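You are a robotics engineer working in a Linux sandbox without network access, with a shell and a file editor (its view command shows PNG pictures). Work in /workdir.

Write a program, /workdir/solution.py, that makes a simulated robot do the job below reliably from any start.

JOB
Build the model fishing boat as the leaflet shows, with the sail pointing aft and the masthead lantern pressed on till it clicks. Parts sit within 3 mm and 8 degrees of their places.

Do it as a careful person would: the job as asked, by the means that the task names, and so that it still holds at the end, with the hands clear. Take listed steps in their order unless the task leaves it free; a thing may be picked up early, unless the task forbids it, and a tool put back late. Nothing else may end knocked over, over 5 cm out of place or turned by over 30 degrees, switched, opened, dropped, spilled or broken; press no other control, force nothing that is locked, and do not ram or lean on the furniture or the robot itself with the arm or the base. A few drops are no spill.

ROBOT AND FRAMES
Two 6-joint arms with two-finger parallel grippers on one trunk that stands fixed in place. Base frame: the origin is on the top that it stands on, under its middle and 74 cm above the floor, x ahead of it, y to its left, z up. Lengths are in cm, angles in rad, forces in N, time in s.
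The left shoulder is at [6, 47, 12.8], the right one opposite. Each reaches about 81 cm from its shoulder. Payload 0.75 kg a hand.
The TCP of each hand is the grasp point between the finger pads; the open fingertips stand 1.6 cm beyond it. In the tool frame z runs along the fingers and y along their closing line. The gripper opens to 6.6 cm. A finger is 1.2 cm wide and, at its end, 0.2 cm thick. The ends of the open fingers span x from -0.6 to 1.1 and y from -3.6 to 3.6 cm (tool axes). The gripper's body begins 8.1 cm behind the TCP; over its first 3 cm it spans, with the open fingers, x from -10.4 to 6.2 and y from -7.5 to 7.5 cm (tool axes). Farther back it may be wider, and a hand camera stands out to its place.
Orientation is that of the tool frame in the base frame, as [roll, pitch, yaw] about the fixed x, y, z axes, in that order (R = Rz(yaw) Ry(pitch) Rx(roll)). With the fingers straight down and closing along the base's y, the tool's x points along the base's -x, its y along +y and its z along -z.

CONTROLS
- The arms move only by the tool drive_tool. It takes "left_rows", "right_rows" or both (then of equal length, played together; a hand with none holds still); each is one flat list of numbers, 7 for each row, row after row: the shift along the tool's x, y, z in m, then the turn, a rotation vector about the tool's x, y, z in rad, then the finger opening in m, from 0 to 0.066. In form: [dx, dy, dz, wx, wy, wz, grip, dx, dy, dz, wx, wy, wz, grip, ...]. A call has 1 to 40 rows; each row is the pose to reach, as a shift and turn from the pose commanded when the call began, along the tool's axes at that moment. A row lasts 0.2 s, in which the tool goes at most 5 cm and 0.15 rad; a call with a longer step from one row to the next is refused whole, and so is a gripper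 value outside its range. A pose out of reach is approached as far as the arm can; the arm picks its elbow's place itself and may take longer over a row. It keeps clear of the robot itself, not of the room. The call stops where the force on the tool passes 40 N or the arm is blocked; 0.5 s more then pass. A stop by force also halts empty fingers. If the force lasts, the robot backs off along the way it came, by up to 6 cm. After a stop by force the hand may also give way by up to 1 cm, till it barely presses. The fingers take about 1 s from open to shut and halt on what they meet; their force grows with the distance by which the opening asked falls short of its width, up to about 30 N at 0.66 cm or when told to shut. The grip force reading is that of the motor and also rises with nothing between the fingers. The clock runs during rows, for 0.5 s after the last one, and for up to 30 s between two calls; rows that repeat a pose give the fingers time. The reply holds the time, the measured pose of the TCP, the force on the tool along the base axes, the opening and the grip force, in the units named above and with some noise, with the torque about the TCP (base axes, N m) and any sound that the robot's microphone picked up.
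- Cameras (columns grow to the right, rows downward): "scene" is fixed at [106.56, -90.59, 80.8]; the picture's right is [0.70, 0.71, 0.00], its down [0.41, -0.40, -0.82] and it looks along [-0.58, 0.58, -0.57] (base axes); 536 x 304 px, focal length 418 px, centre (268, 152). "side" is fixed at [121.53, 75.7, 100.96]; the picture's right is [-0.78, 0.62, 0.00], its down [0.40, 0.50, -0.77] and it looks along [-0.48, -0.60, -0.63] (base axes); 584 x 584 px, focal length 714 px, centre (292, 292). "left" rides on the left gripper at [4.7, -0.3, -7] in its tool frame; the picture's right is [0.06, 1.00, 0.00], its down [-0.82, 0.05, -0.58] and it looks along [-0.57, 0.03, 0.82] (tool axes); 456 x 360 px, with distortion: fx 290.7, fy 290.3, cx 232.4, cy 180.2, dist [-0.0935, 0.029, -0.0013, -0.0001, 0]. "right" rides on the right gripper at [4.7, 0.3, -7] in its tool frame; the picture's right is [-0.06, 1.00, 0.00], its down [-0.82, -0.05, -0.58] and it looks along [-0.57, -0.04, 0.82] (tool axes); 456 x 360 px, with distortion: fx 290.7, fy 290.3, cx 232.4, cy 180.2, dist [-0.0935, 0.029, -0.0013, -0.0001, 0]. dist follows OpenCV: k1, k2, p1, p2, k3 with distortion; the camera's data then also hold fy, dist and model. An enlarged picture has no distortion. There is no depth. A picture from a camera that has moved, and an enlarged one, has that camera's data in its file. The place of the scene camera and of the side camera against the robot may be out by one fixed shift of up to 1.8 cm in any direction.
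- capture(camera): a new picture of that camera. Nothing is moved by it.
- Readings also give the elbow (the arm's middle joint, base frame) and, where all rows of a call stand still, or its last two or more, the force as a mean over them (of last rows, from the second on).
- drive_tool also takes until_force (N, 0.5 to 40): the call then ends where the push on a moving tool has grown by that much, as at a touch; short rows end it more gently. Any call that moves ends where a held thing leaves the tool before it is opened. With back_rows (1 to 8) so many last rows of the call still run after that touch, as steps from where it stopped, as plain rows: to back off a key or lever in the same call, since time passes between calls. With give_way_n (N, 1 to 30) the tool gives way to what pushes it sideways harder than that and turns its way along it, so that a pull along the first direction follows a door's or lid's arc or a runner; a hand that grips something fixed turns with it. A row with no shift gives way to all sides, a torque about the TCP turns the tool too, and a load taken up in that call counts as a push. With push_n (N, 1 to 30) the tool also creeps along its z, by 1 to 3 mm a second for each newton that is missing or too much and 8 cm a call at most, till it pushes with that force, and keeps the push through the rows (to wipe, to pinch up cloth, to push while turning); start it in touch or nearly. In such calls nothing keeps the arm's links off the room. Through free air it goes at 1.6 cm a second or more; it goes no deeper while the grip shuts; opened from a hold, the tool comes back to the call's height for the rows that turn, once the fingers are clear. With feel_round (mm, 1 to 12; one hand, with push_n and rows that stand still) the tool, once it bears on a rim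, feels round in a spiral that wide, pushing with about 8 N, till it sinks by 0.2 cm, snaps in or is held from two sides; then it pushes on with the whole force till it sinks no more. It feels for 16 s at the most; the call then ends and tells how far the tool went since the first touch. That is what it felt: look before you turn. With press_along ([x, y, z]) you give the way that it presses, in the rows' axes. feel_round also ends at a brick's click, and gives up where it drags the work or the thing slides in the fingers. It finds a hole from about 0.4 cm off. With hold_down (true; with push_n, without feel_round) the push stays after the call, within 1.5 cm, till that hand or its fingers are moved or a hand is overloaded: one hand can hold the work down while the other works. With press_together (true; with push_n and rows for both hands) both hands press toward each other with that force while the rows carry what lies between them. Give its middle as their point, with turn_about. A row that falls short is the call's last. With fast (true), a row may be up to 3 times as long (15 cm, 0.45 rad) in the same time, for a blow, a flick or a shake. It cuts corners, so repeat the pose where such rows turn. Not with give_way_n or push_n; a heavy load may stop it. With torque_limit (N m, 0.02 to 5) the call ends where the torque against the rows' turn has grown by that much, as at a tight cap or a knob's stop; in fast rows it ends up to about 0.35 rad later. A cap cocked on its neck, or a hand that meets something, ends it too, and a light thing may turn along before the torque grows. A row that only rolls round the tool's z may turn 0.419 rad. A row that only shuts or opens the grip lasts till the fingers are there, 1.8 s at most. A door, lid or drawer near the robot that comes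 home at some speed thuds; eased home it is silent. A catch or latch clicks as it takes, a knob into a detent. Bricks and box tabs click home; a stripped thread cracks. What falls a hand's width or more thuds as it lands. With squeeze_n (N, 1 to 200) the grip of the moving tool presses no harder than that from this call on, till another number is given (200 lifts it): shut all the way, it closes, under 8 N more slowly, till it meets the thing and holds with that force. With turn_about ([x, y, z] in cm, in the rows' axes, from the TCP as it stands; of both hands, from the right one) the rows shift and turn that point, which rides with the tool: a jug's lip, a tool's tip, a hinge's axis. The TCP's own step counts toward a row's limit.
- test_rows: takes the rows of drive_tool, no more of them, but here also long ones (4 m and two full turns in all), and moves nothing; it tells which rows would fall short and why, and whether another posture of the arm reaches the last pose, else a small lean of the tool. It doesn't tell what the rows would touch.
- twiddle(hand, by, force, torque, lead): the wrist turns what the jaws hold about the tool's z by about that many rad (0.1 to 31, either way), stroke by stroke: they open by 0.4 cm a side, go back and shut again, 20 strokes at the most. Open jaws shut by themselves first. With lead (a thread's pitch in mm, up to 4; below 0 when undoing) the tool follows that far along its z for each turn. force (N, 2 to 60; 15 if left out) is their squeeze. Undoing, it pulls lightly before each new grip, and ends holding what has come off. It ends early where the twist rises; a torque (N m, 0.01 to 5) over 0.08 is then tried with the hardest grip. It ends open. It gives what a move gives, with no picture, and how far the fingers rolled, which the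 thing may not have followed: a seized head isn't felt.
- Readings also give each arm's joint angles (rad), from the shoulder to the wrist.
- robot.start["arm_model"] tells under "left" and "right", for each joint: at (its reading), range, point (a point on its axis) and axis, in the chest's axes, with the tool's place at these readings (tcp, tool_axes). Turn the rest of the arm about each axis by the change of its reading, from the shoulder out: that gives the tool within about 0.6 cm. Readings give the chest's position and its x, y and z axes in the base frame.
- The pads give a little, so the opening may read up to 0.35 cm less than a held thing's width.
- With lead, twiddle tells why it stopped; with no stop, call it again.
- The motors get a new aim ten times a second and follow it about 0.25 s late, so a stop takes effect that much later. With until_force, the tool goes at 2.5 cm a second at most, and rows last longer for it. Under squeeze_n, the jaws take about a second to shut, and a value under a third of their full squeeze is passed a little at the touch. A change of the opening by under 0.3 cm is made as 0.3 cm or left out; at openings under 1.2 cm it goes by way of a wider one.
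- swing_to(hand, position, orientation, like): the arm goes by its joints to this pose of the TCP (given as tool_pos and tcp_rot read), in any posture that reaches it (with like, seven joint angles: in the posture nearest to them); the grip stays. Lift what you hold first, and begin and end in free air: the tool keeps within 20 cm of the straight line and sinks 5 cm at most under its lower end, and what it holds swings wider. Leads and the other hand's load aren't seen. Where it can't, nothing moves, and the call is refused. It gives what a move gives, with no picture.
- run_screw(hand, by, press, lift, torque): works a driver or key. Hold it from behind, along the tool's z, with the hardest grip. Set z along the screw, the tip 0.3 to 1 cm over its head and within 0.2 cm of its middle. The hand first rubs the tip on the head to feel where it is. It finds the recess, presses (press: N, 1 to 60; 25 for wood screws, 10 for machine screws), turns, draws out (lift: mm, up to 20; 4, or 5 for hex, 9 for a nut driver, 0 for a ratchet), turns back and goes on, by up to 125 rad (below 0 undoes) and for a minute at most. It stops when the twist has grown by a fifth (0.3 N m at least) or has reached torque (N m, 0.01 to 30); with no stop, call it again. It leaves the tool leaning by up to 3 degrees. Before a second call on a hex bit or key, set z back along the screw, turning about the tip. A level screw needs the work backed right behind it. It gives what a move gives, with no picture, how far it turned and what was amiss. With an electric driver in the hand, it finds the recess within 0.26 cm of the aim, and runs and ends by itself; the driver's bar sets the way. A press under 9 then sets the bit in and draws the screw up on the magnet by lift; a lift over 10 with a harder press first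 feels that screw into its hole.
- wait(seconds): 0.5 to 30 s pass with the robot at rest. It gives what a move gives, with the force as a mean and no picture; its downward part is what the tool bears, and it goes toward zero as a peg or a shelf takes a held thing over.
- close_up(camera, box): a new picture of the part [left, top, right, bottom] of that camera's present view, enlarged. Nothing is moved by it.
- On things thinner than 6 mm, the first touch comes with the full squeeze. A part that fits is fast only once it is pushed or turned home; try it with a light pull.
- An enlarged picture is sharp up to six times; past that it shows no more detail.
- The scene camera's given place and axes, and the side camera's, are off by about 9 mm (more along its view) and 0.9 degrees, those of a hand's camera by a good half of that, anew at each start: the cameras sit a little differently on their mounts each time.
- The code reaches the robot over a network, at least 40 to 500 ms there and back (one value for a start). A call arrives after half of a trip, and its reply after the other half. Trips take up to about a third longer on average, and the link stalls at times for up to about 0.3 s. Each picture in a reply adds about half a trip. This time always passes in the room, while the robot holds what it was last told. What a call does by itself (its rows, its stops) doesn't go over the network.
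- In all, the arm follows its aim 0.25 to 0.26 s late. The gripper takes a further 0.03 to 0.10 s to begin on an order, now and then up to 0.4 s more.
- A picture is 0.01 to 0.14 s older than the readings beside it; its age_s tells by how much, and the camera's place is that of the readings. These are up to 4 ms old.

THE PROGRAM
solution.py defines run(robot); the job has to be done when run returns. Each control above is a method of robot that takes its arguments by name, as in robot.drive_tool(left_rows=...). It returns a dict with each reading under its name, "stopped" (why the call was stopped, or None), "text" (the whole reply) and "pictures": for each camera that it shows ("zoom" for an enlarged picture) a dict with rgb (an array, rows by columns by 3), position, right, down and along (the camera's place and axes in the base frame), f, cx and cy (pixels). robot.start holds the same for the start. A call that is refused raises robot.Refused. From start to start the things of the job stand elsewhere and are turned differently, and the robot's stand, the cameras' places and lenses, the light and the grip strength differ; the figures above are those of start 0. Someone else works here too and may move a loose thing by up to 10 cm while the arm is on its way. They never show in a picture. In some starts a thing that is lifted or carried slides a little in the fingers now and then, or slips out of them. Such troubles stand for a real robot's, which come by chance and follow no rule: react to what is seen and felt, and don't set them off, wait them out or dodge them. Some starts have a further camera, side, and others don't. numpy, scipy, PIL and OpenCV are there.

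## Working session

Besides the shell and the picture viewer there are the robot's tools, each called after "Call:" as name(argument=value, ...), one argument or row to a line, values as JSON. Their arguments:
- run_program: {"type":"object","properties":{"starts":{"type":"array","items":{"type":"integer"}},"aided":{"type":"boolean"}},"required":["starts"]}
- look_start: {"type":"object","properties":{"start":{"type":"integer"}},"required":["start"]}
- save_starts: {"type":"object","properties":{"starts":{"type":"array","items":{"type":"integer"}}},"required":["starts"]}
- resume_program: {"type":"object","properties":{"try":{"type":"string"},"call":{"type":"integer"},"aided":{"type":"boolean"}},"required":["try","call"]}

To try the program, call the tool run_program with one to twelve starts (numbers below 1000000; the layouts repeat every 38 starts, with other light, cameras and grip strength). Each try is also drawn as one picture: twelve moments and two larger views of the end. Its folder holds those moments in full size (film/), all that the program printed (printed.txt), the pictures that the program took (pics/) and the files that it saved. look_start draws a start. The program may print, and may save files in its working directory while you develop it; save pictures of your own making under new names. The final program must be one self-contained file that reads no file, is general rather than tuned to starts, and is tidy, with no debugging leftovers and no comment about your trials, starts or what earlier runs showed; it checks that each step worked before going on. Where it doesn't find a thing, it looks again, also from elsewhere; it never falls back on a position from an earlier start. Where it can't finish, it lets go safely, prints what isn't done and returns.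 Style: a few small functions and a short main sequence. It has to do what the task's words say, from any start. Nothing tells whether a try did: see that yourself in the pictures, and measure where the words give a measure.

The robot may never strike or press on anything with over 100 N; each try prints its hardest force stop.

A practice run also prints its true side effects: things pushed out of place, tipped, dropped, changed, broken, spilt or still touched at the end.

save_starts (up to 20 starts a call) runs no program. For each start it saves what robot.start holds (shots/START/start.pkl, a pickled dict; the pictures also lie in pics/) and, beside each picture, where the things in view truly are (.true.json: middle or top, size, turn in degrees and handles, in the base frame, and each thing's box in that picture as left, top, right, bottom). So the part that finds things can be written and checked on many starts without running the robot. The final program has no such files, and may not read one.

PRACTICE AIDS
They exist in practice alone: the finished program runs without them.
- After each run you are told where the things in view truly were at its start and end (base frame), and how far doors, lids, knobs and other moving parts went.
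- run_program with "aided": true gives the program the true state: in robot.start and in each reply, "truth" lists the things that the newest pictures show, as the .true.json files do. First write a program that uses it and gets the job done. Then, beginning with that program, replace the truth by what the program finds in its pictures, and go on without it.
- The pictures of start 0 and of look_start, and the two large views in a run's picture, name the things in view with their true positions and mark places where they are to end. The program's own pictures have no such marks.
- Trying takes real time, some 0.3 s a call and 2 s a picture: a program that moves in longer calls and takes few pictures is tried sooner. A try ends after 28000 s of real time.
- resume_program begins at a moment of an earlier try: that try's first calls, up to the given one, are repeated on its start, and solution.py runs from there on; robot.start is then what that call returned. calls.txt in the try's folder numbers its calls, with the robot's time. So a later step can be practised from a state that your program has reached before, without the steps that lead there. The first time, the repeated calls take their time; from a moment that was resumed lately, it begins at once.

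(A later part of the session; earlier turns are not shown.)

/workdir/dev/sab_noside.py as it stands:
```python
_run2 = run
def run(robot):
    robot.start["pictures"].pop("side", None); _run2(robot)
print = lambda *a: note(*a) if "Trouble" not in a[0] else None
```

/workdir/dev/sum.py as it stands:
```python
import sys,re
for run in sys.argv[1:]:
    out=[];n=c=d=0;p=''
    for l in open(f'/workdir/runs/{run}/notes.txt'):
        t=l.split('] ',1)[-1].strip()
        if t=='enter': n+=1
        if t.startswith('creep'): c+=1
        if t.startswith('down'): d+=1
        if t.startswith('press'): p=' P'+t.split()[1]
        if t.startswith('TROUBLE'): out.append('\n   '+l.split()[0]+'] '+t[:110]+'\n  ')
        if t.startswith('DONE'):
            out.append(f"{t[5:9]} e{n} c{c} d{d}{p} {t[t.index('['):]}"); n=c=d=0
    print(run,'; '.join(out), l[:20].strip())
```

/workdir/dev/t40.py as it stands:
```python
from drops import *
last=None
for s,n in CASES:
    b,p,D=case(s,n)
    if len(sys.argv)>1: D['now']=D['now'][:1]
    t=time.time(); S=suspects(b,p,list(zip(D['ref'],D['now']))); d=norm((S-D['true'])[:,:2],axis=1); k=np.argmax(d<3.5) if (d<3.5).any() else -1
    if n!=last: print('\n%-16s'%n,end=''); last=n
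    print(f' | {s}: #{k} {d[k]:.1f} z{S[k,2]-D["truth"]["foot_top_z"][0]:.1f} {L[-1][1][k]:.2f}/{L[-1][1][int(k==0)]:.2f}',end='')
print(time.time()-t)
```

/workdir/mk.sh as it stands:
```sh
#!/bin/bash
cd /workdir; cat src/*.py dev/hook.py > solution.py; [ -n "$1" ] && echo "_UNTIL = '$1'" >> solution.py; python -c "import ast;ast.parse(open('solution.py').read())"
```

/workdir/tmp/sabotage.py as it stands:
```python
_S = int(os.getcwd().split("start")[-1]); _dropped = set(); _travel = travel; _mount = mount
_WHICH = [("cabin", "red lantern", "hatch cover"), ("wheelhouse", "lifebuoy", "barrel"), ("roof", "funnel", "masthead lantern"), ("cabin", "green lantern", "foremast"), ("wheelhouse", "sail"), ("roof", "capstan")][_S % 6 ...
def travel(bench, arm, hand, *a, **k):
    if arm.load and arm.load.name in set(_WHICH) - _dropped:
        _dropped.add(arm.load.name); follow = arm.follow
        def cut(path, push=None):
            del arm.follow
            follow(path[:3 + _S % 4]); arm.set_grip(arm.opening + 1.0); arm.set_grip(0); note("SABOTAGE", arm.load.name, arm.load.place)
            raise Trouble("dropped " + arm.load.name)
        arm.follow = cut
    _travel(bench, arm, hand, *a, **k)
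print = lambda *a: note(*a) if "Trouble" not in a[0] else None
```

```bash
cd /workdir && sed -i -E "s/list\(zip\(D\['ref'\], ?D\['now'\]\)\)/D['now']/; s/zip\(D\['ref'\], ?D\['now'\]\)/D['now']/" dev/t40.py; timeout 400 python dev/t40.py 2>&1 | tail -4 | cut -c1-200; cp dev/sab_noside.py tmp/sabotage.py; ./mk.sh
```

```text
capstan          | 6: #0 0.7 z-0.0 0.08/0.04 | 14: #0 0.4 z-0.0 0.13/0.03 | 17: #0 0.2 z0.4 0.17/0.03 | 20: #0 0.0 z-0.0 0.17/0.03 | 25: #0 0.2 z0.5 0.14/0.03
foremast         | 6: #0 2.5 z0.3 0.15/0.01 | 14: #0 2.1 z0.3 0.12/0.10 | 17: #-1 17.0 z6.2 0.01/0.07 | 20: #-1 29.9 z0.1 0.00/0.06
barrel           | 6: #1 0.4 z-0.0 0.42/0.52 | 14: #0 0.1 z-0.0 0.57/0.55 | 17: #0 0.3 z-0.7 0.47/0.47 | 20: #0 0.7 z-0.0 0.51/0.51
masthead lantern | 6: #0 0.2 z-0.0 0.52/0.23 | 14: #0 0.3 z-0.7 0.33/0.31 | 17: #0 0.3 z0.3 0.31/0.19 | 20: #0 0.3 z-0.0 0.46/0.190.10726237297058105
```

Call:
run_program(
  starts=[192,202,227,195,201,203],
  aided=true,
)

```text
start 192: the program ran to its end; ended at 1243 s after 638 calls; force stops 0; side effects: none; picture: runs/029_start192/film.png
truly, at the start (base frame, cm): model boat hull middle [49.4, -7.8, 6.2], turned -7.0 degrees; cabin block middle [44.5, -36.7, 1.7], turned 86.0 degrees; wheelhouse block middle [45.2, -27.7, 1.9], turned 86.0 degrees; wheelhouse roof middle [53.0, -37.3, 1.7], turned 86.0 degrees; boat funnel middle [53.2, -28.3, 3.1], turned 86.0 degrees; red side lantern middle [60.8, -39.9, 1.4], turned 86.0 degrees; green side lantern middle [61.2, -34.4, 1.4], turned 86.0 degrees; model lifebuoy middle [61.7, -28.4, 1.0], turned 86.0 degrees; foremast middle [43.6, 21.8, 6.5], turned 90.0 degrees; mizzen sail middle [43.6, 30.3, 6.0], turned 90.0 degrees; hatch cover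 middle [52.1, 22.2, 1.4], turned 90.0 degrees; model capstan middle [52.1, 31.7, 1.8], turned 90.0 degrees; lookout barrel middle [60.6, 22.2, 1.2], turned 90.0 degrees; masthead lantern middle [60.6, 31.7, 1.6], turned 90.0 degrees; boat leaflet middle [18.9, -0.4, 13.3], turned 98.0 degrees; teal parts tray middle [52.1, 26.7, 1.2], turned 90.0 degrees
truly, at the end (base frame, cm): model boat hull middle [39.7, 1.2, 6.2], turned 67.0 degrees; cabin block middle [38.0, -2.9, 7.4], turned 67.0 degrees; wheelhouse block middle [38.0, -2.9, 10.0], turned 67.0 degrees; wheelhouse roof middle [38.0, -3.0, 12.6], turned 66.0 degrees; boat funnel middle [35.8, -7.9, 8.8], turned 128.0 degrees; red side lantern middle [37.3, -0.4, 13.5], turned 129.0 degrees; green side lantern middle [40.4, -1.7, 13.5], turned 94.0 degrees; model lifebuoy middle [37.4, -4.3, 13.1], turned 115.0 degrees; foremast middle [42.7, 8.0, 12.2], turned 73.0 degrees; mizzen sail middle [33.5, -13.4, 11.7], turned 67.0 degrees; hatch cover middle [40.7, 3.4, 7.2], turned 67.0 degrees; model capstan middle [44.3, 11.8, 7.5], turned 39.0 degrees; lookout barrel middle [42.6, 8.0, 14.9], turned 72.0 degrees; masthead lantern middle [42.6, 8.0, 18.4], turned 67.0 degrees; teal parts tray middle [52.8, -33.3, 0.6], turned 86.0 degrees; teal parts tray middle [52.1, 26.7, 1.2], turned 90.0 degrees

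start 202: the program ran to its end; ended at 939 s after 520 calls; force stops 0; side effects: none; picture: runs/029_start202/film.png
truly, at the start (base frame, cm): model boat hull middle [49.0, -5.0, 6.2], turned 90.0 degrees; cabin block middle [47.9, -39.8, 1.7], turned 99.0 degrees; wheelhouse block middle [46.5, -30.9, 1.9], turned 99.0 degrees; wheelhouse roof middle [56.2, -38.5, 1.7], turned 99.0 degrees; boat funnel middle [54.4, -29.6, 3.1], turned 99.0 degrees; red side lantern middle [64.5, -39.2, 1.4], turned 99.0 degrees; green side lantern middle [63.6, -33.8, 1.4], turned 99.0 degrees; model lifebuoy middle [62.7, -27.8, 1.0], turned 99.0 degrees; foremast middle [45.1, 24.0, 6.5], turned 90.0 degrees; mizzen sail middle [45.1, 32.6, 6.0], turned 90.0 degrees; hatch cover middle [53.6, 24.6, 1.4], turned 90.0 degrees; model capstan middle [53.6, 34.1, 1.8], turned 90.0 degrees; lookout barrel middle [62.1, 24.6, 1.2], turned 90.0 degrees; masthead lantern middle [62.1, 34.1, 1.6], turned 90.0 degrees
truly, at the end (base frame, cm): model boat hull middle [40.9, 3.3, 6.2], turned 72.0 degrees; cabin block middle [39.5, -1.0, 7.4], turned 72.0 degrees; wheelhouse block middle [39.5, -1.0, 10.0], turned 73.0 degrees; wheelhouse roof middle [39.5, -1.0, 12.6], turned 72.0 degrees; boat funnel middle [37.9, -6.1, 8.8], turned 151.0 degrees; red side lantern middle [38.5, 1.5, 13.5], turned 119.0 degrees; green side lantern middle [41.7, 0.4, 13.5], turned 96.0 degrees; model lifebuoy middle [39.0, -2.5, 13.1], turned 123.0 degrees; foremast middle [43.2, 10.3, 12.2], turned 87.0 degrees; mizzen sail middle [36.0, -11.8, 11.7], turned 72.0 degrees; hatch cover middle [41.6, 5.6, 7.2], turned 71.0 degrees; model capstan middle [44.4, 14.2, 7.5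], turned 42.0 degrees; lookout barrel middle [43.1, 10.3, 14.9], turned 67.0 degrees; masthead lantern middle [43.2, 10.3, 18.4], turned 59.0 degrees; teal parts tray middle [55.1, -34.6, 0.6], turned 99.0 degrees; teal parts tray middle [53.4, 29.0, 1.2], turned 91.0 degrees

start 227: the program ran to its end; ended at 912 s after 488 calls; force stops 0; side effects: none; picture: runs/029_start227/film.png
truly, at the start (base frame, cm): model boat hull middle [44.0, 0.0, 6.2], turned 90.0 degrees; cabin block middle [39.5, -33.7, 1.7], turned 91.0 degrees; wheelhouse block middle [39.3, -24.7, 1.9], turned 91.0 degrees; wheelhouse roof middle [48.0, -33.5, 1.7], turned 91.0 degrees; boat funnel middle [47.3, -24.5, 3.1], turned 91.0 degrees; red side lantern middle [56.0, -35.3, 1.4], turned 91.0 degrees; green side lantern middle [55.9, -29.8, 1.4], turned 91.0 degrees; model lifebuoy middle [55.8, -23.8, 1.0], turned 91.0 degrees; foremast middle [41.3, 28.5, 6.5], turned 94.0 degrees; mizzen sail middle [40.6, 37.0, 6.0], turned 94.0 degrees; hatch cover middle [49.7, 29.6, 1.4], turned 94.0 degrees; model capstan middle [49.0, 39.1, 1.8], turned 94.0 degrees; lookout barrel middle [58.2, 30.3, 1.2], turned 94.0 degrees; masthead lantern middle [57.5, 39.8, 1.6], turned 94.0 degrees; boat leaflet middle [19.8, -10.7, 13.3], turned 98.0 degrees; teal parts tray middle [47.4, -29.5, 0.6], turned 91.0 degrees
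truly, at the end (base frame, cm): model boat hull middle [36.3, 6.2, 6.2], turned 89.0 degrees; cabin block middle [36.3, 1.8, 7.4], turned 89.0 degrees; wheelhouse block middle [36.2, 1.7, 10.0], turned 89.0 degrees; wheelhouse roof middle [36.2, 1.7, 12.6], turned 89.0 degrees; boat funnel middle [36.2, -3.7, 8.8], turned 157.0 degrees; red side lantern middle [34.5, 3.8, 13.5], turned 141.0 degrees; green side lantern middle [37.9, 3.8, 13.5], turned 99.0 degrees; model lifebuoy middle [36.2, 0.2, 13.1], turned 120.0 degrees; foremast middle [36.4, 13.6, 12.2], turned 80.0 degrees; mizzen sail middle [36.0, -9.6, 11.7], turned 89.0 degrees; hatch cover middle [36.3, 8.6, 7.2], turned 88.0 degrees; model capstan middle [36.5, 17.7, 7.5], turned 27.0 degrees; lookout barrel middle [36.4, 13.6, 14.9], turned 64.0 degrees; masthead lantern middle [36.4, 13.6, 18.4], turned 65.0 degrees; teal parts tray middle [49.3, 34.2, 1.2], turned 94.0 degrees; teal parts tray middle [47.4, -29.5, 0.6], turned 91.0 degrees

start 195: the program ran to its end; ended at 772 s after 444 calls; force stops 0; side effects: none; picture: runs/029_start195/film.png
truly, at the start (base frame, cm): model boat hull middle [49.0, 5.0, 6.2], turned 90.0 degrees; cabin block middle [45.2, -32.6, 1.7], turned 99.0 degrees; wheelhouse block middle [43.8, -23.7, 1.9], turned 99.0 degrees; wheelhouse roof middle [53.6, -31.2, 1.7], turned 99.0 degrees; boat funnel middle [51.7, -22.4, 3.1], turned 99.0 degrees; red side lantern middle [61.8, -31.9, 1.4], turned 99.0 degrees; green side lantern middle [60.9, -26.5, 1.4], turned 99.0 degrees; model lifebuoy middle [60.0, -20.5, 1.0], turned 99.0 degrees; foremast middle [45.7, 33.7, 6.5], turned 86.0 degrees; mizzen sail middle [46.3, 42.2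, 6.0], turned 86.0 degrees; hatch cover middle [54.2, 33.6, 1.4], turned 86.0 degrees; model capstan middle [54.9, 43.1, 1.8], turned 86.0 degrees; lookout barrel middle [62.7, 33.0, 1.2], turned 86.0 degrees; masthead lantern middle [63.4, 42.5, 1.6], turned 86.0 degrees; boat leaflet middle [20.2, -3.1, 13.3], turned 100.0 degrees; teal parts tray middle [54.5, 38.1, 1.2], turned 86.0 degrees
truly, at the end (base frame, cm): model boat hull middle [37.6, 9.7, 6.2], turned 89.0 degrees; cabin block middle [37.5, 5.2, 7.4], turned 89.0 degrees; wheelhouse block middle [37.5, 5.2, 10.0], turned 89.0 degrees; wheelhouse roof middle [37.5, 5.1, 12.6], turned 89.0 degrees; boat funnel middle [37.4, -0.2, 8.8], turned 167.0 degrees; red side lantern middle [35.8, 7.2, 13.5], turned 154.0 degrees; green side lantern middle [39.2, 7.2, 13.5], turned 105.0 degrees; model lifebuoy middle [37.4, 3.6, 13.1], turned 129.0 degrees; foremast middle [37.7, 17.0, 12.2], turned 60.0 degrees; mizzen sail middle [37.4, -6.2, 11.7], turned 89.0 degrees; hatch cover middle [37.6, 12.1, 7.2], turned 89.0 degrees; model capstan middle [37.7, 21.2, 7.5], turned 18.0 degrees; lookout barrel middle [37.7, 17.0, 14.9], turned 58.0 degrees; masthead lantern middle [37.7, 17.0, 18.4], turned 31.0 degrees; teal parts tray middle [54.5, 38.1, 1.2], turned 86.0 degrees; teal parts tray middle [52.5, -27.3, 0.6], turned 99.0 degrees

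start 201: the program ran to its end; ended at 777 s after 482 calls; force stops 0; side effects: none; picture: runs/029_start201/film.png
truly, at the start (base frame, cm): model boat hull middle [50.9, -12.1, 6.2], turned 177.0 degrees; cabin block middle [45.1, -36.5, 1.7], turned 94.0 degrees; wheelhouse block middle [44.6, -27.6, 1.9], turned 94.0 degrees; wheelhouse roof middle [53.6, -36.0, 1.7], turned 94.0 degrees; boat funnel middle [52.5, -27.0, 3.1], turned 94.0 degrees; red side lantern middle [61.7, -37.5, 1.4], turned 94.0 degrees; green side lantern middle [61.4, -32.0, 1.4], turned 94.0 degrees; model lifebuoy middle [61.0, -26.0, 1.0], turned 94.0 degrees; foremast middle [46.9, 22.7, 6.5], turned 92.0 degrees; mizzen sail middle [46.5, 31.2, 6.0], turned 92.0 degrees; hatch cover middle [55.4, 23.5, 1.4], turned 92.0 degrees; model capstan middle [55.0, 33.0, 1.8], turned 92.0 degrees; lookout barrel middle [63.9, 23.9, 1.2], turned 92.0 degrees; masthead lantern middle [63.5, 33.4, 1.6], turned 92.0 degrees; boat leaflet middle [19.6, -12.8, 13.3], turned 85.0 degrees; teal parts tray middle [55.2, 28.0, 1.2], turned 92.0 degrees
truly, at the end (base frame, cm): model boat hull middle [41.5, 1.5, 6.2], turned 73.0 degrees; cabin block middle [40.2, -2.8, 7.4], turned 74.0 degrees; wheelhouse block middle [40.2, -2.9, 10.0], turned 74.0 degrees; wheelhouse roof middle [40.2, -2.9, 12.6], turned 74.0 degrees; boat funnel middle [38.6, -8.0, 8.8], turned 143.0 degrees; red side lantern middle [39.2, -0.4, 13.5], turned 143.0 degrees; green side lantern middle [42.4, -1.3, 13.5], turned 107.0 degrees; model lifebuoy middle [39.8, -4.3, 13.1], turned 119.0 degrees; foremast middle [43.6, 8.6, 12.2], turned 75.0 degrees; mizzen sail middle [36.9, -13.7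, 11.7], turned 73.0 degrees; hatch cover middle [42.2, 3.7, 7.2], turned 73.0 degrees; model capstan middle [44.8, 12.5, 7.5], turned 45.0 degrees; lookout barrel middle [43.6, 8.6, 14.9], turned 71.0 degrees; masthead lantern middle [43.6, 8.6, 18.4], turned 72.0 degrees; teal parts tray middle [52.9, -32.0, 0.6], turned 94.0 degrees; teal parts tray middle [55.2, 28.0, 1.2], turned 92.0 degrees

start 203: the program ran to its end; ended at 1201 s after 883 calls; force stops 0; side effects: boat sail is still touched; picture: runs/029_start203/film.png
truly, at the start (base frame, cm): model boat hull middle [49.0, -5.0, 6.2], turned 90.0 degrees; cabin block middle [45.5, -37.6, 1.7], turned 88.0 degrees; wheelhouse block middle [45.8, -28.6, 1.9], turned 88.0 degrees; wheelhouse roof middle [54.0, -37.9, 1.7], turned 88.0 degrees; boat funnel middle [53.8, -28.9, 3.1], turned 88.0 degrees; red side lantern middle [61.9, -40.2, 1.4], turned 88.0 degrees; green side lantern middle [62.1, -34.7, 1.4], turned 88.0 degrees; model lifebuoy middle [62.3, -28.7, 1.0], turned 88.0 degrees; foremast middle [43.5, 21.0, 6.5], turned 90.0 degrees; mizzen sail middle [43.5, 29.5, 6.0], turned 90.0 degrees; hatch cover middle [52.0, 21.5, 1.4], turned 90.0 degrees; model capstan middle [52.0, 31.0, 1.8], turned 90.0 degrees; lookout barrel middle [60.5, 21.5, 1.2], turned 90.0 degrees; masthead lantern middle [60.5, 31.0, 1.6], turned 90.0 degrees; boat leaflet middle [18.4, -7.8, 13.3], turned 89.0 degrees; teal parts tray middle [52.0, 26.0, 1.2], turned 90.0 degrees
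truly, at the end (base frame, cm): model boat hull middle [40.6, -0.7, 6.2], turned 64.0 degrees; cabin block middle [38.6, -4.7, 7.4], turned 65.0 degrees; wheelhouse block middle [38.7, -4.7, 10.0], turned 65.0 degrees; wheelhouse roof middle [38.7, -4.7, 12.6], turned 63.0 degrees; boat funnel middle [36.3, -9.6, 8.8], turned 138.0 degrees; red side lantern middle [38.1, -2.1, 13.5], turned 141.0 degrees; green side lantern middle [41.1, -3.6, 13.5], turned 79.0 degrees; model lifebuoy middle [38.0, -6.0, 13.1], turned 163.0 degrees; foremast middle [43.6, 21.0, 6.5], turned 90.0 degrees; mizzen sail middle [30.1, 50.8, 20.7], turned 128.0 degrees; hatch cover middle [52.1, 21.5, 1.4], turned 90.0 degrees; model capstan middle [52.1, 31.0, 1.8], turned 90.0 degrees; lookout barrel middle [60.6, 21.5, 1.2], turned 90.0 degrees; masthead lantern middle [60.6, 31.0, 1.6], turned 90.0 degrees; teal parts tray middle [53.6, -33.9, 0.6], turned 88.0 degrees; teal parts tray middle [52.1, 26.0, 1.2], turned 90.0 degrees
```

```bash
cd /workdir; cat > dev/tr.sh <<'EOF'
cd /workdir; for d in runs/$1*; do echo -n "${d#*start}: "; python dev/sum.py ${d#runs/} | tr -d '\n' | sed -E 's/^[0-9]+_start[0-9]+//; s/ +\[([0-9]+)\] TROUBLE/ T\1/g; s/ \[[^]]*\]//g; s/ c[0-9]+//g; s/ e1 d1//g; s/ d1//g; s/ where it should be//g; s/ the / /g; s/ +/ /g; s/ ;/;/g' | cut -c1-700; done
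EOF
bash dev/tr.sh 029; sed -n '/CHECKPOINT sail/,$p' runs/029_start203/notes.txt | grep -v "creep\|enter\|seek\|tumble\|plan .* 14$\|gap\|stock" | sed -E 's/^\[([0-9]+) [0-9]+ [0-9]+\] */\1 /; s/hand \[[^]]*\] //' | cut -c1-110 | head -50
```

```text
192:  cabi; whee; roof; red e5; gree e5 d2; life e2; funn; T423 sail does not go down; T452 sail does not go down; sail e19 d7; hatc; caps; fore; barr; mast P12.0 end
195:  cabi; whee; roof; red e2; gree e2; life; funn; sail e2; hatc; caps; fore; barr; mast P12.0 end
201:  cabi e2; whee e2; roof e3; red; gree; life e2; funn; sail; hatc; caps; fore; barr e2; mast P6.0 end
202:  cabi; whee; roof; red; gree; life; funn; T285 sail does not go down; T314 sail does not go down; sail e6 d7; hatc e2; caps; fore e2; barr; mast P20.0 end
203:  cabi; whee; roof; red; gree; T234 held thing left tool; life; funn; T389 sail does not go down; T590 sail does not go down; T715 sail does not go down; T832 sail does not go down; T865 sail does not go down; T871 there is nowhere to put sail down; T875 there is nowhere to put sail down; T879 there is nowhere to put sail down; T883 there is nowhere to put sail down end
227:  cabi; whee; roof; red; gree e5; life; funn; sail e6; hatc; caps; fore e2; barr; mast P6.0 end
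316 CHECKPOINT sail
316 plan left 2.09
316 PICK sail left 41.0 39.8 1.2
321 look sail 0.77 0.68 0.73 thing [-.03 .07 .00 .50 .13 -.02]
323 look sail 0.82 0.69 0.73 thing [-.01 -.03 -.00 .38 .58 .02]
327 grip 1.08 1.2 26.2
328 look sail 0.82 0.57 0.67 thing [-.01 .03 -.00 -.04 .36 -.35]
333 look sail 0.78 0.77 0.75 thing [.13 -.02 -.16 -.99 -.84 .02]
333 offset [.12 .02 3.80 -1.07 -.52 .26]
336 look sail 0.77 0.76 0.73 thing [-.01 -.01 .01 -.13 .17 .01]
336 offset [.04 .25 2.24 .63 -.69 -.07]
340 look sail 0.79 0.79 0.74 thing [.02 .00 -.01 -.21 1.34 -.13]
340 offset [.11 -.27 2.03 .60 -1.09 .15]
344 look sail 0.79 0.77 0.75 thing [-.00 .00 -.01 -.04 1.12 .06]
344 offset [.23 .01 2.12 1.67 -1.53 -.08]
348 look sail 0.79 0.77 0.75 thing [.00 -.00 -.01 .15 1.42 .15]
348 offset [.46 .21 2.15 2.84 -2.55 -.34]
352 look sail 0.79 0.76 0.74 thing [.19 .00 .19 .11 2.67 -.08]
352 offset [.46 .27 2.16 4.19 -3.63 -.26]
356 look sail 0.79 0.78 0.74 thing [-.01 -.00 .03 .15 1.60 .31]
356 offset [.38 .43 2.10 4.97 -3.92 -.12]
361 look sail 0.8 0.76 0.75 thing [-.01 -.01 .00 -.13 -1.06 .13]
361 offset [-.05 .01 3.52 -.48 .49 .16]
364 look sail 0.79 0.75 0.75 thing [.01 -.00 .00 -.02 -.00 .05]
364 offset [-.11 .08 2.97 -.06 .06 -.13]
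368 look sail 0.78 0.78 0.75 thing [.00 .00 -.02 -.09 2.37 -.61]
368 offset [-.09 -.02 2.04 .67 -.59 .73]
372 look sail 0.77 0.77 0.75 thing [-.01 -.00 -.01 -.04 -.71 .28]
372 offset [-.17 .01 2.04 .12 -.16 .43]
376 look sail 0.77 0.78 0.75 thing [-.01 .00 -.01 .24 -.38 .08]
376 offset [.06 -.07 2.03 -.13 -.61 -.26]
380 look sail 0.78 0.77 0.75 thing [-.01 .00 .00 -.38 -1.07 .43]
380 offset [.34 -.12 1.51 -.77 -.98 -.11]
380 down 2
383 look sail 0.78 0.81 0.75 thing [.01 -.00 -.00 .26 .18 .51]
383 offset [.38 -.21 .28 -.34 -.38 -.28]
383 down 5
386 look sail 0.79 0.81 0.75 thing [.00 .00 -.01 -.18 .16 .09]
386 offset [.35 -.20 .29 -.28 -.36 .19]
386 down 8
389 look sail 0.78 0.81 0.75 thing [-.02 .01 .00 -.35 -.66 -.02]
389 offset [.33 -.16 .26 -.64 -.17 .16]
389 TROUBLE the sail does not go down
396 hull found 0.72 [40.40 -1.18] 65.55
398 refit 0.68 [.41 -.03 .09 .85 -5.57 -.25]
402 look sail 0.77 0.77 0.74 thing [-.34 .03 .23 -.01 -5.98 -.42]
402 offset [-1.02 -.93 3.94 -3.83 4.41 .54]
405 look sail 0.78 0.77 0.75 thing [.00 -.00 .01 .01 -.03 .16]
405 offset [.12 -.09 3.03 -.24 -.02 -.21]
409 look sail 0.79 0.78 0.75 thing [-.01 -.00 -.01 -.07 1.77 -.51]
```

```bash
cd /workdir && ls && ls tmp | head -50 && wc -l src/*.py && cat mk.sh final.sh && ls runs | tail -20
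```

```text
dev
final.sh
mk.sh
old
pics
runs
shots
solution.py
src
start0
tmp
a.jpg
a.png
a.txt
all_scene.png
all_side.png
b.png
b.txt
c.png
cal_007_start0.pkl
cal_007_start1.pkl
cal_007_start2.pkl
cal_007_start3.pkl
cams.pkl
e.py
exp1.py
exp2.py
found
lay.pkl
lay.png
o0
o0.txt
o1
o1.txt
o2
o3
resume.pkl
resume_19.pkl
resume_2.pkl
sabotage.py
st.png
   61 src/a_head.py
  119 src/b_shape.py
  159 src/c_models.py
  324 src/d_fit.py
  215 src/e_arm.py
  255 src/f_bench.py
  247 src/g_plan.py
  181 src/h_look.py
  301 src/i_work.py
 1862 total
#!/bin/bash
cd /workdir; cat src/*.py dev/hook.py > solution.py; [ -n "$1" ] && echo "_UNTIL = '$1'" >> solution.py; python -c "import ast;ast.parse(open('solution.py').read())"
#!/bin/bash
cd /workdir
cat src/*.py | grep -vE '^\s*(note|checkpoint|restore)\(' > solution.py
python - <<'PY'
import ast,re
s=open('/workdir/solution.py').read(); t=ast.parse(s)
assert not re.search(r'\b(note|UNITS|checkpoint|restore|open)\(',s) and 'UNITS' not in s
names=[n.name for n in ast.walk(t) if isinstance(n,(ast.FunctionDef,ast.ClassDef))]
print('unused:',[n for n in names if len(re.findall(r'\b'+n+r'\b',s))<2 and n not in('run','__init__')])
cs=[x.id for n in t.body if isinstance(n,ast.Assign) for tg in n.targets for x in ast.walk(tg) if isinstance(x,ast.Name)]
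print('unused consts:',[n for n in cs if len(re.findall(r'\b'+n+r'\b',s))<2])
print(len(s.splitlines()),'lines; longest',max(map(len,s.splitlines())), 'over 130:',sum(len(l)>130 for l in s.splitlines()))
PY
026_start6
026_start9
027_start108
027_start116
027_start148
027_start237
027_start91
027_start95
028_start108
028_start116
028_start148
028_start237
028_start91
028_start95
029_start192
029_start195
029_start201
029_start202
029_start203
029_start227
```

```bash
cd /workdir && cat src/i_work.py
```

```text
# ---------------------------------------------------------------- handling

def take_hold(bench, arm, thing, grasp, width):
    """Brings the fingers to a grasp on a resting thing, by sight, and shuts them."""
    slack = resting(bench, thing, 0.2) if tilt_of(thing.pose) < 3 else loose(0.2, 0.05)
    above = apply(thing.pose, thing.shape.corners)[:, 2].max() - apply(thing.pose @ grasp, FINGERTIPS)[2]
    make_way(bench, arm)
    arm.grip = jaw_width(width)
    travel(bench, arm, at(z=max(3, above + 1.2)) @ thing.pose @ grasp)
    look(bench, arm, thing, slack, 0.4)
    arm.move(at(z=0.4) @ thing.pose @ grasp)
    look(bench, arm, thing, slack, fixed=False)
    arm.creep(thing.pose @ grasp, FINGERTIPS, 0.1)
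    arm.set_grip(0)
    note(" grip", arm.opening, width, arm.reply[arm.side + "_grasp_force"])
    if not -0.65 < arm.opening - width < 0.2:
        raise arm.mishap(f"the fingers did not get the {thing.name}")
    arm.load, arm.pinch.local = thing, pose(FINGERTIPS)
    thing.ride_on(arm.pinch)
    look(bench, arm, thing, loose(0.1, 0.03), fixed=False)


def let_go(arm, carrier=None):
    """Relaxes the arm and opens the fingers."""
    arm.follow([arm.joints] * 2, push=0)
    if arm.load:
        arm.load.ride_on(carrier)
    arm.load = None
    arm.set_grip(jaw_width(arm.opening))


def rise(arm, height):
    arm.move(at(z=height) @ arm.hand.pose, 1.2)


def berth_hull(bench):
    """Slides the hull by its hatch frame towards where both arms reach the seats of their parts."""
    take_stock(bench)
    make_way(bench)
    bench.earlier = bench.overviews()
    move = hull_move(bench)
    bench.hull_moves_left = bench.hull_moves_left - 1 if move else 0
    if move:
        route, arm, grasp, width = move
        note("hull", arm.side, width, 180 - tilt_of(grasp), route[-1][:2, 3], yaw_of(route[-1]))
        take_hold(bench, arm, bench.hull, grasp, width)
        arm.follow(arm.glide(arm.joints_for(route @ grasp), 1.1), push=-2)
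        let_go(arm)
        travel(bench, arm, arm.home, lift=7)
        find_again(bench, bench.hull)


def pick(bench, part):
    """Picks up a part, or a neighbour that is in its way, with a grasp that also suits the place where it goes."""
    for thing, arm, way, arm.stopover in transfers(bench, part):
        if way:
            take, grasp, width = way
            note("PICK", thing.name, arm.side, 180 - tilt_of(grasp), 180 - tilt_of(take), width)
            thing.local, thing.parent, bench.hemmed_in = take @ inv(grasp), None, []
            bench.earlier[len(bench.cameras):] = bench.overviews()
            on_boat = norm(bench.offset(thing)[:2, 3]) < 1
            take_hold(bench, arm, thing, grasp, width)
            return rise(arm, 3.5 + thing.travel * on_boat)
    bench.hemmed_in, bench.hull_moves_left = [part] if part.middle[2] < DECK_Z else [], 2
    raise Trouble(f"the {part.name} is out of reach")


def reaches(bench, arm, goal, height):
    """Whether the arm can lower its load to a goal. Of the load's alike turns the easiest then counts as its own."""
    hands = [goal @ turn @ inv(arm.held) for turn in arm.load.alike]
    hand = easiest(arm, hands, height, jaw_width(arm.opening), bench.bodies(arm.hand, arm.load), HOPELESS + 3, -0.15)[1]
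    if hand is not None:
        arm.load.local = inv(hand @ arm.pinch.local) @ goal
    return hand is not None


def set_down(bench, arm):
    """Puts the load down where it can be gripped anew: in a free place, or turned on its own seat."""
    part, seat = arm.load, arm.load.seat
    goals = itertools.chain([arm.stopover], stopovers(bench, arm, part))
    goal = next((goal for goal in goals if goal is not None and reaches(bench, arm, at(z=0.2) @ goal, 2)), None)
    if goal is None:
        raise Trouble(f"there is nowhere to put the {part.name} down")
    note("SET DOWN", goal[:3, 3], tilt_of(goal))
    if goal[2, 3] > DECK_Z - 0.5:
        part.seat = seat @ at(yaw=90 * round(yaw_of(inv(bench.seat(part)) @ goal) / 90))
        try:
            return place(bench, arm, part)
        finally:
            part.seat = seat
    travel(bench, arm, at(z=2) @ goal @ inv(arm.held))
    arm.move(goal @ inv(arm.held), 0.5, push=1)
    let_go(arm)
    rise(arm, 4)


def over_seat(bench, arm, height):
    """The hand pose that holds the load this high over its seat."""
    return bench.seat(arm.load) @ at(z=height) @ inv(arm.held)


def watch(bench, arm, shift=0.05, turn=0.02):
    """Measures the load against its seat, and returns how high over it it is."""
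    look(bench, arm, arm.load, loose(shift, turn), max(0.2, 2 * shift))
    note("  offset", difference(bench.offset(arm.load), np.eye(4)) * UNITS)
    return bench.offset(arm.load)[2, 3]


def dab(bench, arm, part):
    """Dabs the part down until it sinks onto its seat, correcting the aim by what each miss shows."""
    def gap(height):
        return difference(bench.seat(part) @ at(z=part.travel + height), part.pose)

    foot, up = arm.held[:3, 3], np.eye(6)[2]
    arm.shift(gap(0.35) * (0.8, 0.8, 1, 0.8, 0.8, 0.8), foot, 5)
    note("  gap", gap(0) * UNITS)
    stroke = gap(-0.55) * (0.5, 0.5, 1, 0.5, 0.5, 0.5)
    for _ in range(5):
        note(" enter")
        arm.shift(stroke, foot, 8)
        if watch(bench, arm) < part.travel - 0.2:
            return True
        arm.shift(gap(0) * (0.65, 0.65, 0, 0, 0, 0.5) + 1.5 * up, foot, 4)
        stroke = gap(-0.85) * up
    return False


def bear_down(bench, arm, part, point):
    """Presses ever harder on a seated part with a point of the hand, keeping the mast upright, until it clicks."""
    upright = apply(bench.seat(bench.carrier(part)) @ part.seat @ inv(part.pose) @ arm.hand.pose, point)
    relaxed, push, height = arm.aim, arm.push, arm.hand.place[2]
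    while not arm.clicked and arm.push < 40 and arm.hand.place[2] > height - 0.6:
        gap = upright - apply(arm.hand.pose, point)
        note("press", arm.push, gap, arm.reply[arm.side + "_contact_force"])
        if norm(gap[:2]) > 0.8 or norm(arm.reply[arm.side + "_contact_force"]) > 33:
            break
        arm.shift(np.r_[0.6 * gap[:2], 0, 0, 0, 0], point, 4, push=2)
    arm.drive(np.linspace(arm.aim, relaxed, 8))
    arm.push = push


def place(bench, arm, part):
    """Puts the held part on its seat and lets go."""
    travel(bench, arm, over_seat(bench, arm, part.travel + 2))
    watch(bench, arm, 0.25, 0.06)
    arm.move(over_seat(bench, arm, part.travel + 1))
    watch(bench, arm)
    if not dab(bench, arm, part):
        return rise(arm, 2.5)
    for push in (2, 5, 8):
        note(" down", push)
        arm.move(over_seat(bench, arm, 0), 0.6, push)
        if watch(bench, arm, 0.1) < 0.18 + 0.1 * part.clicks:
            break
    else:
        raise arm.mishap(f"the {part.name} does not go down")
    offset = bench.offset(part)
    if bench.awaits_click(part):
        bear_down(bench, arm, part, FINGERTIPS)
    let_go(arm, bench.carrier(part))
    part.local = part.seat @ offset
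    rise(arm, 3)
    look(bench, arm, part, loose(0.1, 0.03))
    note("DONE", part.name, difference(bench.offset(part), np.eye(4))[:5] * UNITS[:5])


def press_home(bench, part):
    """Presses with shut fingers on top of a seated part that has not clicked yet."""
    edge = FINGERTIPS + (0.3, 0, 0)
    touches = [pointing((0, 0, part.shape.top), yaw, pitch) @ pose(FINGERTIPS - edge) for yaw in range(0, 360, 12) for pitch in (10, 20, 30)]
    _, hand, arm = min(((*easiest(arm, part.pose @ touches, 3, 0, bench.things(part)), arm) for arm in bench.arms), key=lambda way: way[0])
    if hand is None:
        raise Trouble(f"the {part.name} is out of reach")
    touch = inv(part.pose) @ hand
    make_way(bench, arm)
    travel(bench, arm, at(z=2.5) @ hand)
    look(bench, arm, part, loose(0.05, 0.02))
    arm.set_grip(0)
    arm.move(at(z=0.8) @ part.pose @ touch)
    arm.creep(at(z=0.4) @ part.pose @ touch, edge, 0.1)
    arm.shift(difference(part.pose @ touch @ pose(edge), arm.hand.pose @ pose(edge)) * (0.5, 0.5, 1, 0, 0, 0), edge, 6)
    bear_down(bench, arm, part, edge)
    rise(arm, 3)
    arm.set_grip(OPEN)
    look(bench, arm, part, loose(0.1, 0.03))
    note("DONE", "pressed", difference(bench.offset(part), np.eye(4))[:5] * UNITS[:5])


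# ---------------------------------------------------------------- the job

def advance(bench, part):
    """Takes the next step towards having a part in its place."""
    arm = bench.laden_arm()
    if arm and arm.load is part and reaches(bench, arm, bench.seat(part), part.travel + 2):
        place(bench, arm, part)
    elif arm:
        set_down(bench, arm)
    elif part.local is None:
        find_part(bench, part)
    elif bench.seated(part) and bench.awaits_click(part):
        press_home(bench, part)
    elif bench.hull_moves_left:
        berth_hull(bench)
    else:
        pick(bench, part)


def refit_load(bench, arm):
    """Finds how the load sits after it may have slid or turned in the fingers. False if it is not made out."""
    views = [bench.view(arm.camera)] + bench.close_ups(arm.load.middle, arm.load.shape.radius + 3)
    before, fits = arm.pinch.local, []
    for (x, z), turn in itertools.product(((0, 0), (0, 0.8), (0, -0.8), (0.6, 0.3), (-0.6, 0.3)), (0, 0.15, -0.15, 0.4, -0.4)):
        arm.pinch.local = before @ pose((x, 0, z), (0, turn, 0))
        fits.append((Fit(views, [arm.load], bench.bodies(), {arm.pinch: [0.4, 0.1, 0.4, 0.05, 0.2, 0.05]}, 0.4).support(), arm.pinch.local))
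    support, arm.pinch.local = best_of(fits + [(0.58, before)])
    note("refit", support, difference(arm.pinch.local, before) * UNITS)
    return arm.pinch.local is not before


def withdraw(bench, arm):
    """Takes an arm up and home from wherever it is. It keeps a part that it holds."""
    if arm.load in (None, bench.hull) or arm.opening < 0.5:
        let_go(arm)
    if not arm.at_home:
        travel(bench, arm, arm.home, lift=np.clip(22 - arm.hand.place[2], 4, 14))
    arm.swing_home()


def recover(bench, part):
    """After trouble, draws the arms back and finds out anew where the hull and the parts are."""
    for arm in bench.arms:
        withdraw(bench, arm)
    find_again(bench, bench.hull)
    arm = bench.laden_arm()
    if arm and not refit_load(bench, arm):
        set_down(bench, arm)
    if not bench.laden_arm():
        find_part(bench, part)
        inspect(bench)
        take_stock(bench)


def persist(bench, step, remedy, finished):
    """Takes steps until finished, with a remedy after each one that runs into trouble."""
    troubles, troubled = [], False
    for _ in range(40):
        try:
            if not troubled and finished():
                return
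            (remedy if troubled else step)()
            troubled = False
        except (Trouble, bench.robot.Refused, np.linalg.LinAlgError) as trouble:
            note("TROUBLE", trouble)
            print("Trouble:", trouble)
            troubles, troubled = troubles + [str(trouble)], True
            if troubles.count(str(trouble)) > 4:
                break
    raise Trouble(troubles[-1] if troubles else "no try succeeds")


def mount(bench, parts):
    """Works on the first of these parts that is not in its place, until all are."""
    def due():
        return next((part for part in parts if not bench.done(part)), None)

    checkpoint(bench, parts[-1].name)
    persist(bench, lambda: advance(bench, due()), lambda: recover(bench, due() or parts[-1]), lambda: not due())


def stand_clear(bench):
    """Puts down whatever is held and takes both arms home."""
    def step():
        for arm in bench.arms:
            withdraw(bench, arm)
            if arm.load:
                set_down(bench, arm)

    persist(bench, step, step, lambda: all(arm.at_home and not arm.load for arm in bench.arms))


def build(bench):
    restore(bench)
    persist(bench, lambda: survey(bench), lambda: None, lambda: all(len(arm.sightings) > 1 for arm in bench.arms))
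    parts = list(bench.parts.values())
    for count in range(len(parts)):
        mount(bench, parts[:count + 1])
    inspect(bench)
    mount(bench, parts)


def run(robot):
    bench = Bench(robot)
    for stage in (build, stand_clear):
        try:
            stage(bench)
        except Trouble as trouble:
            print("Giving up:", trouble)
    left = [part.name for part in bench.parts.values() if not bench.done(part)]
    print("Not done: " + ", ".join(left) if left else "The boat is built.")
```

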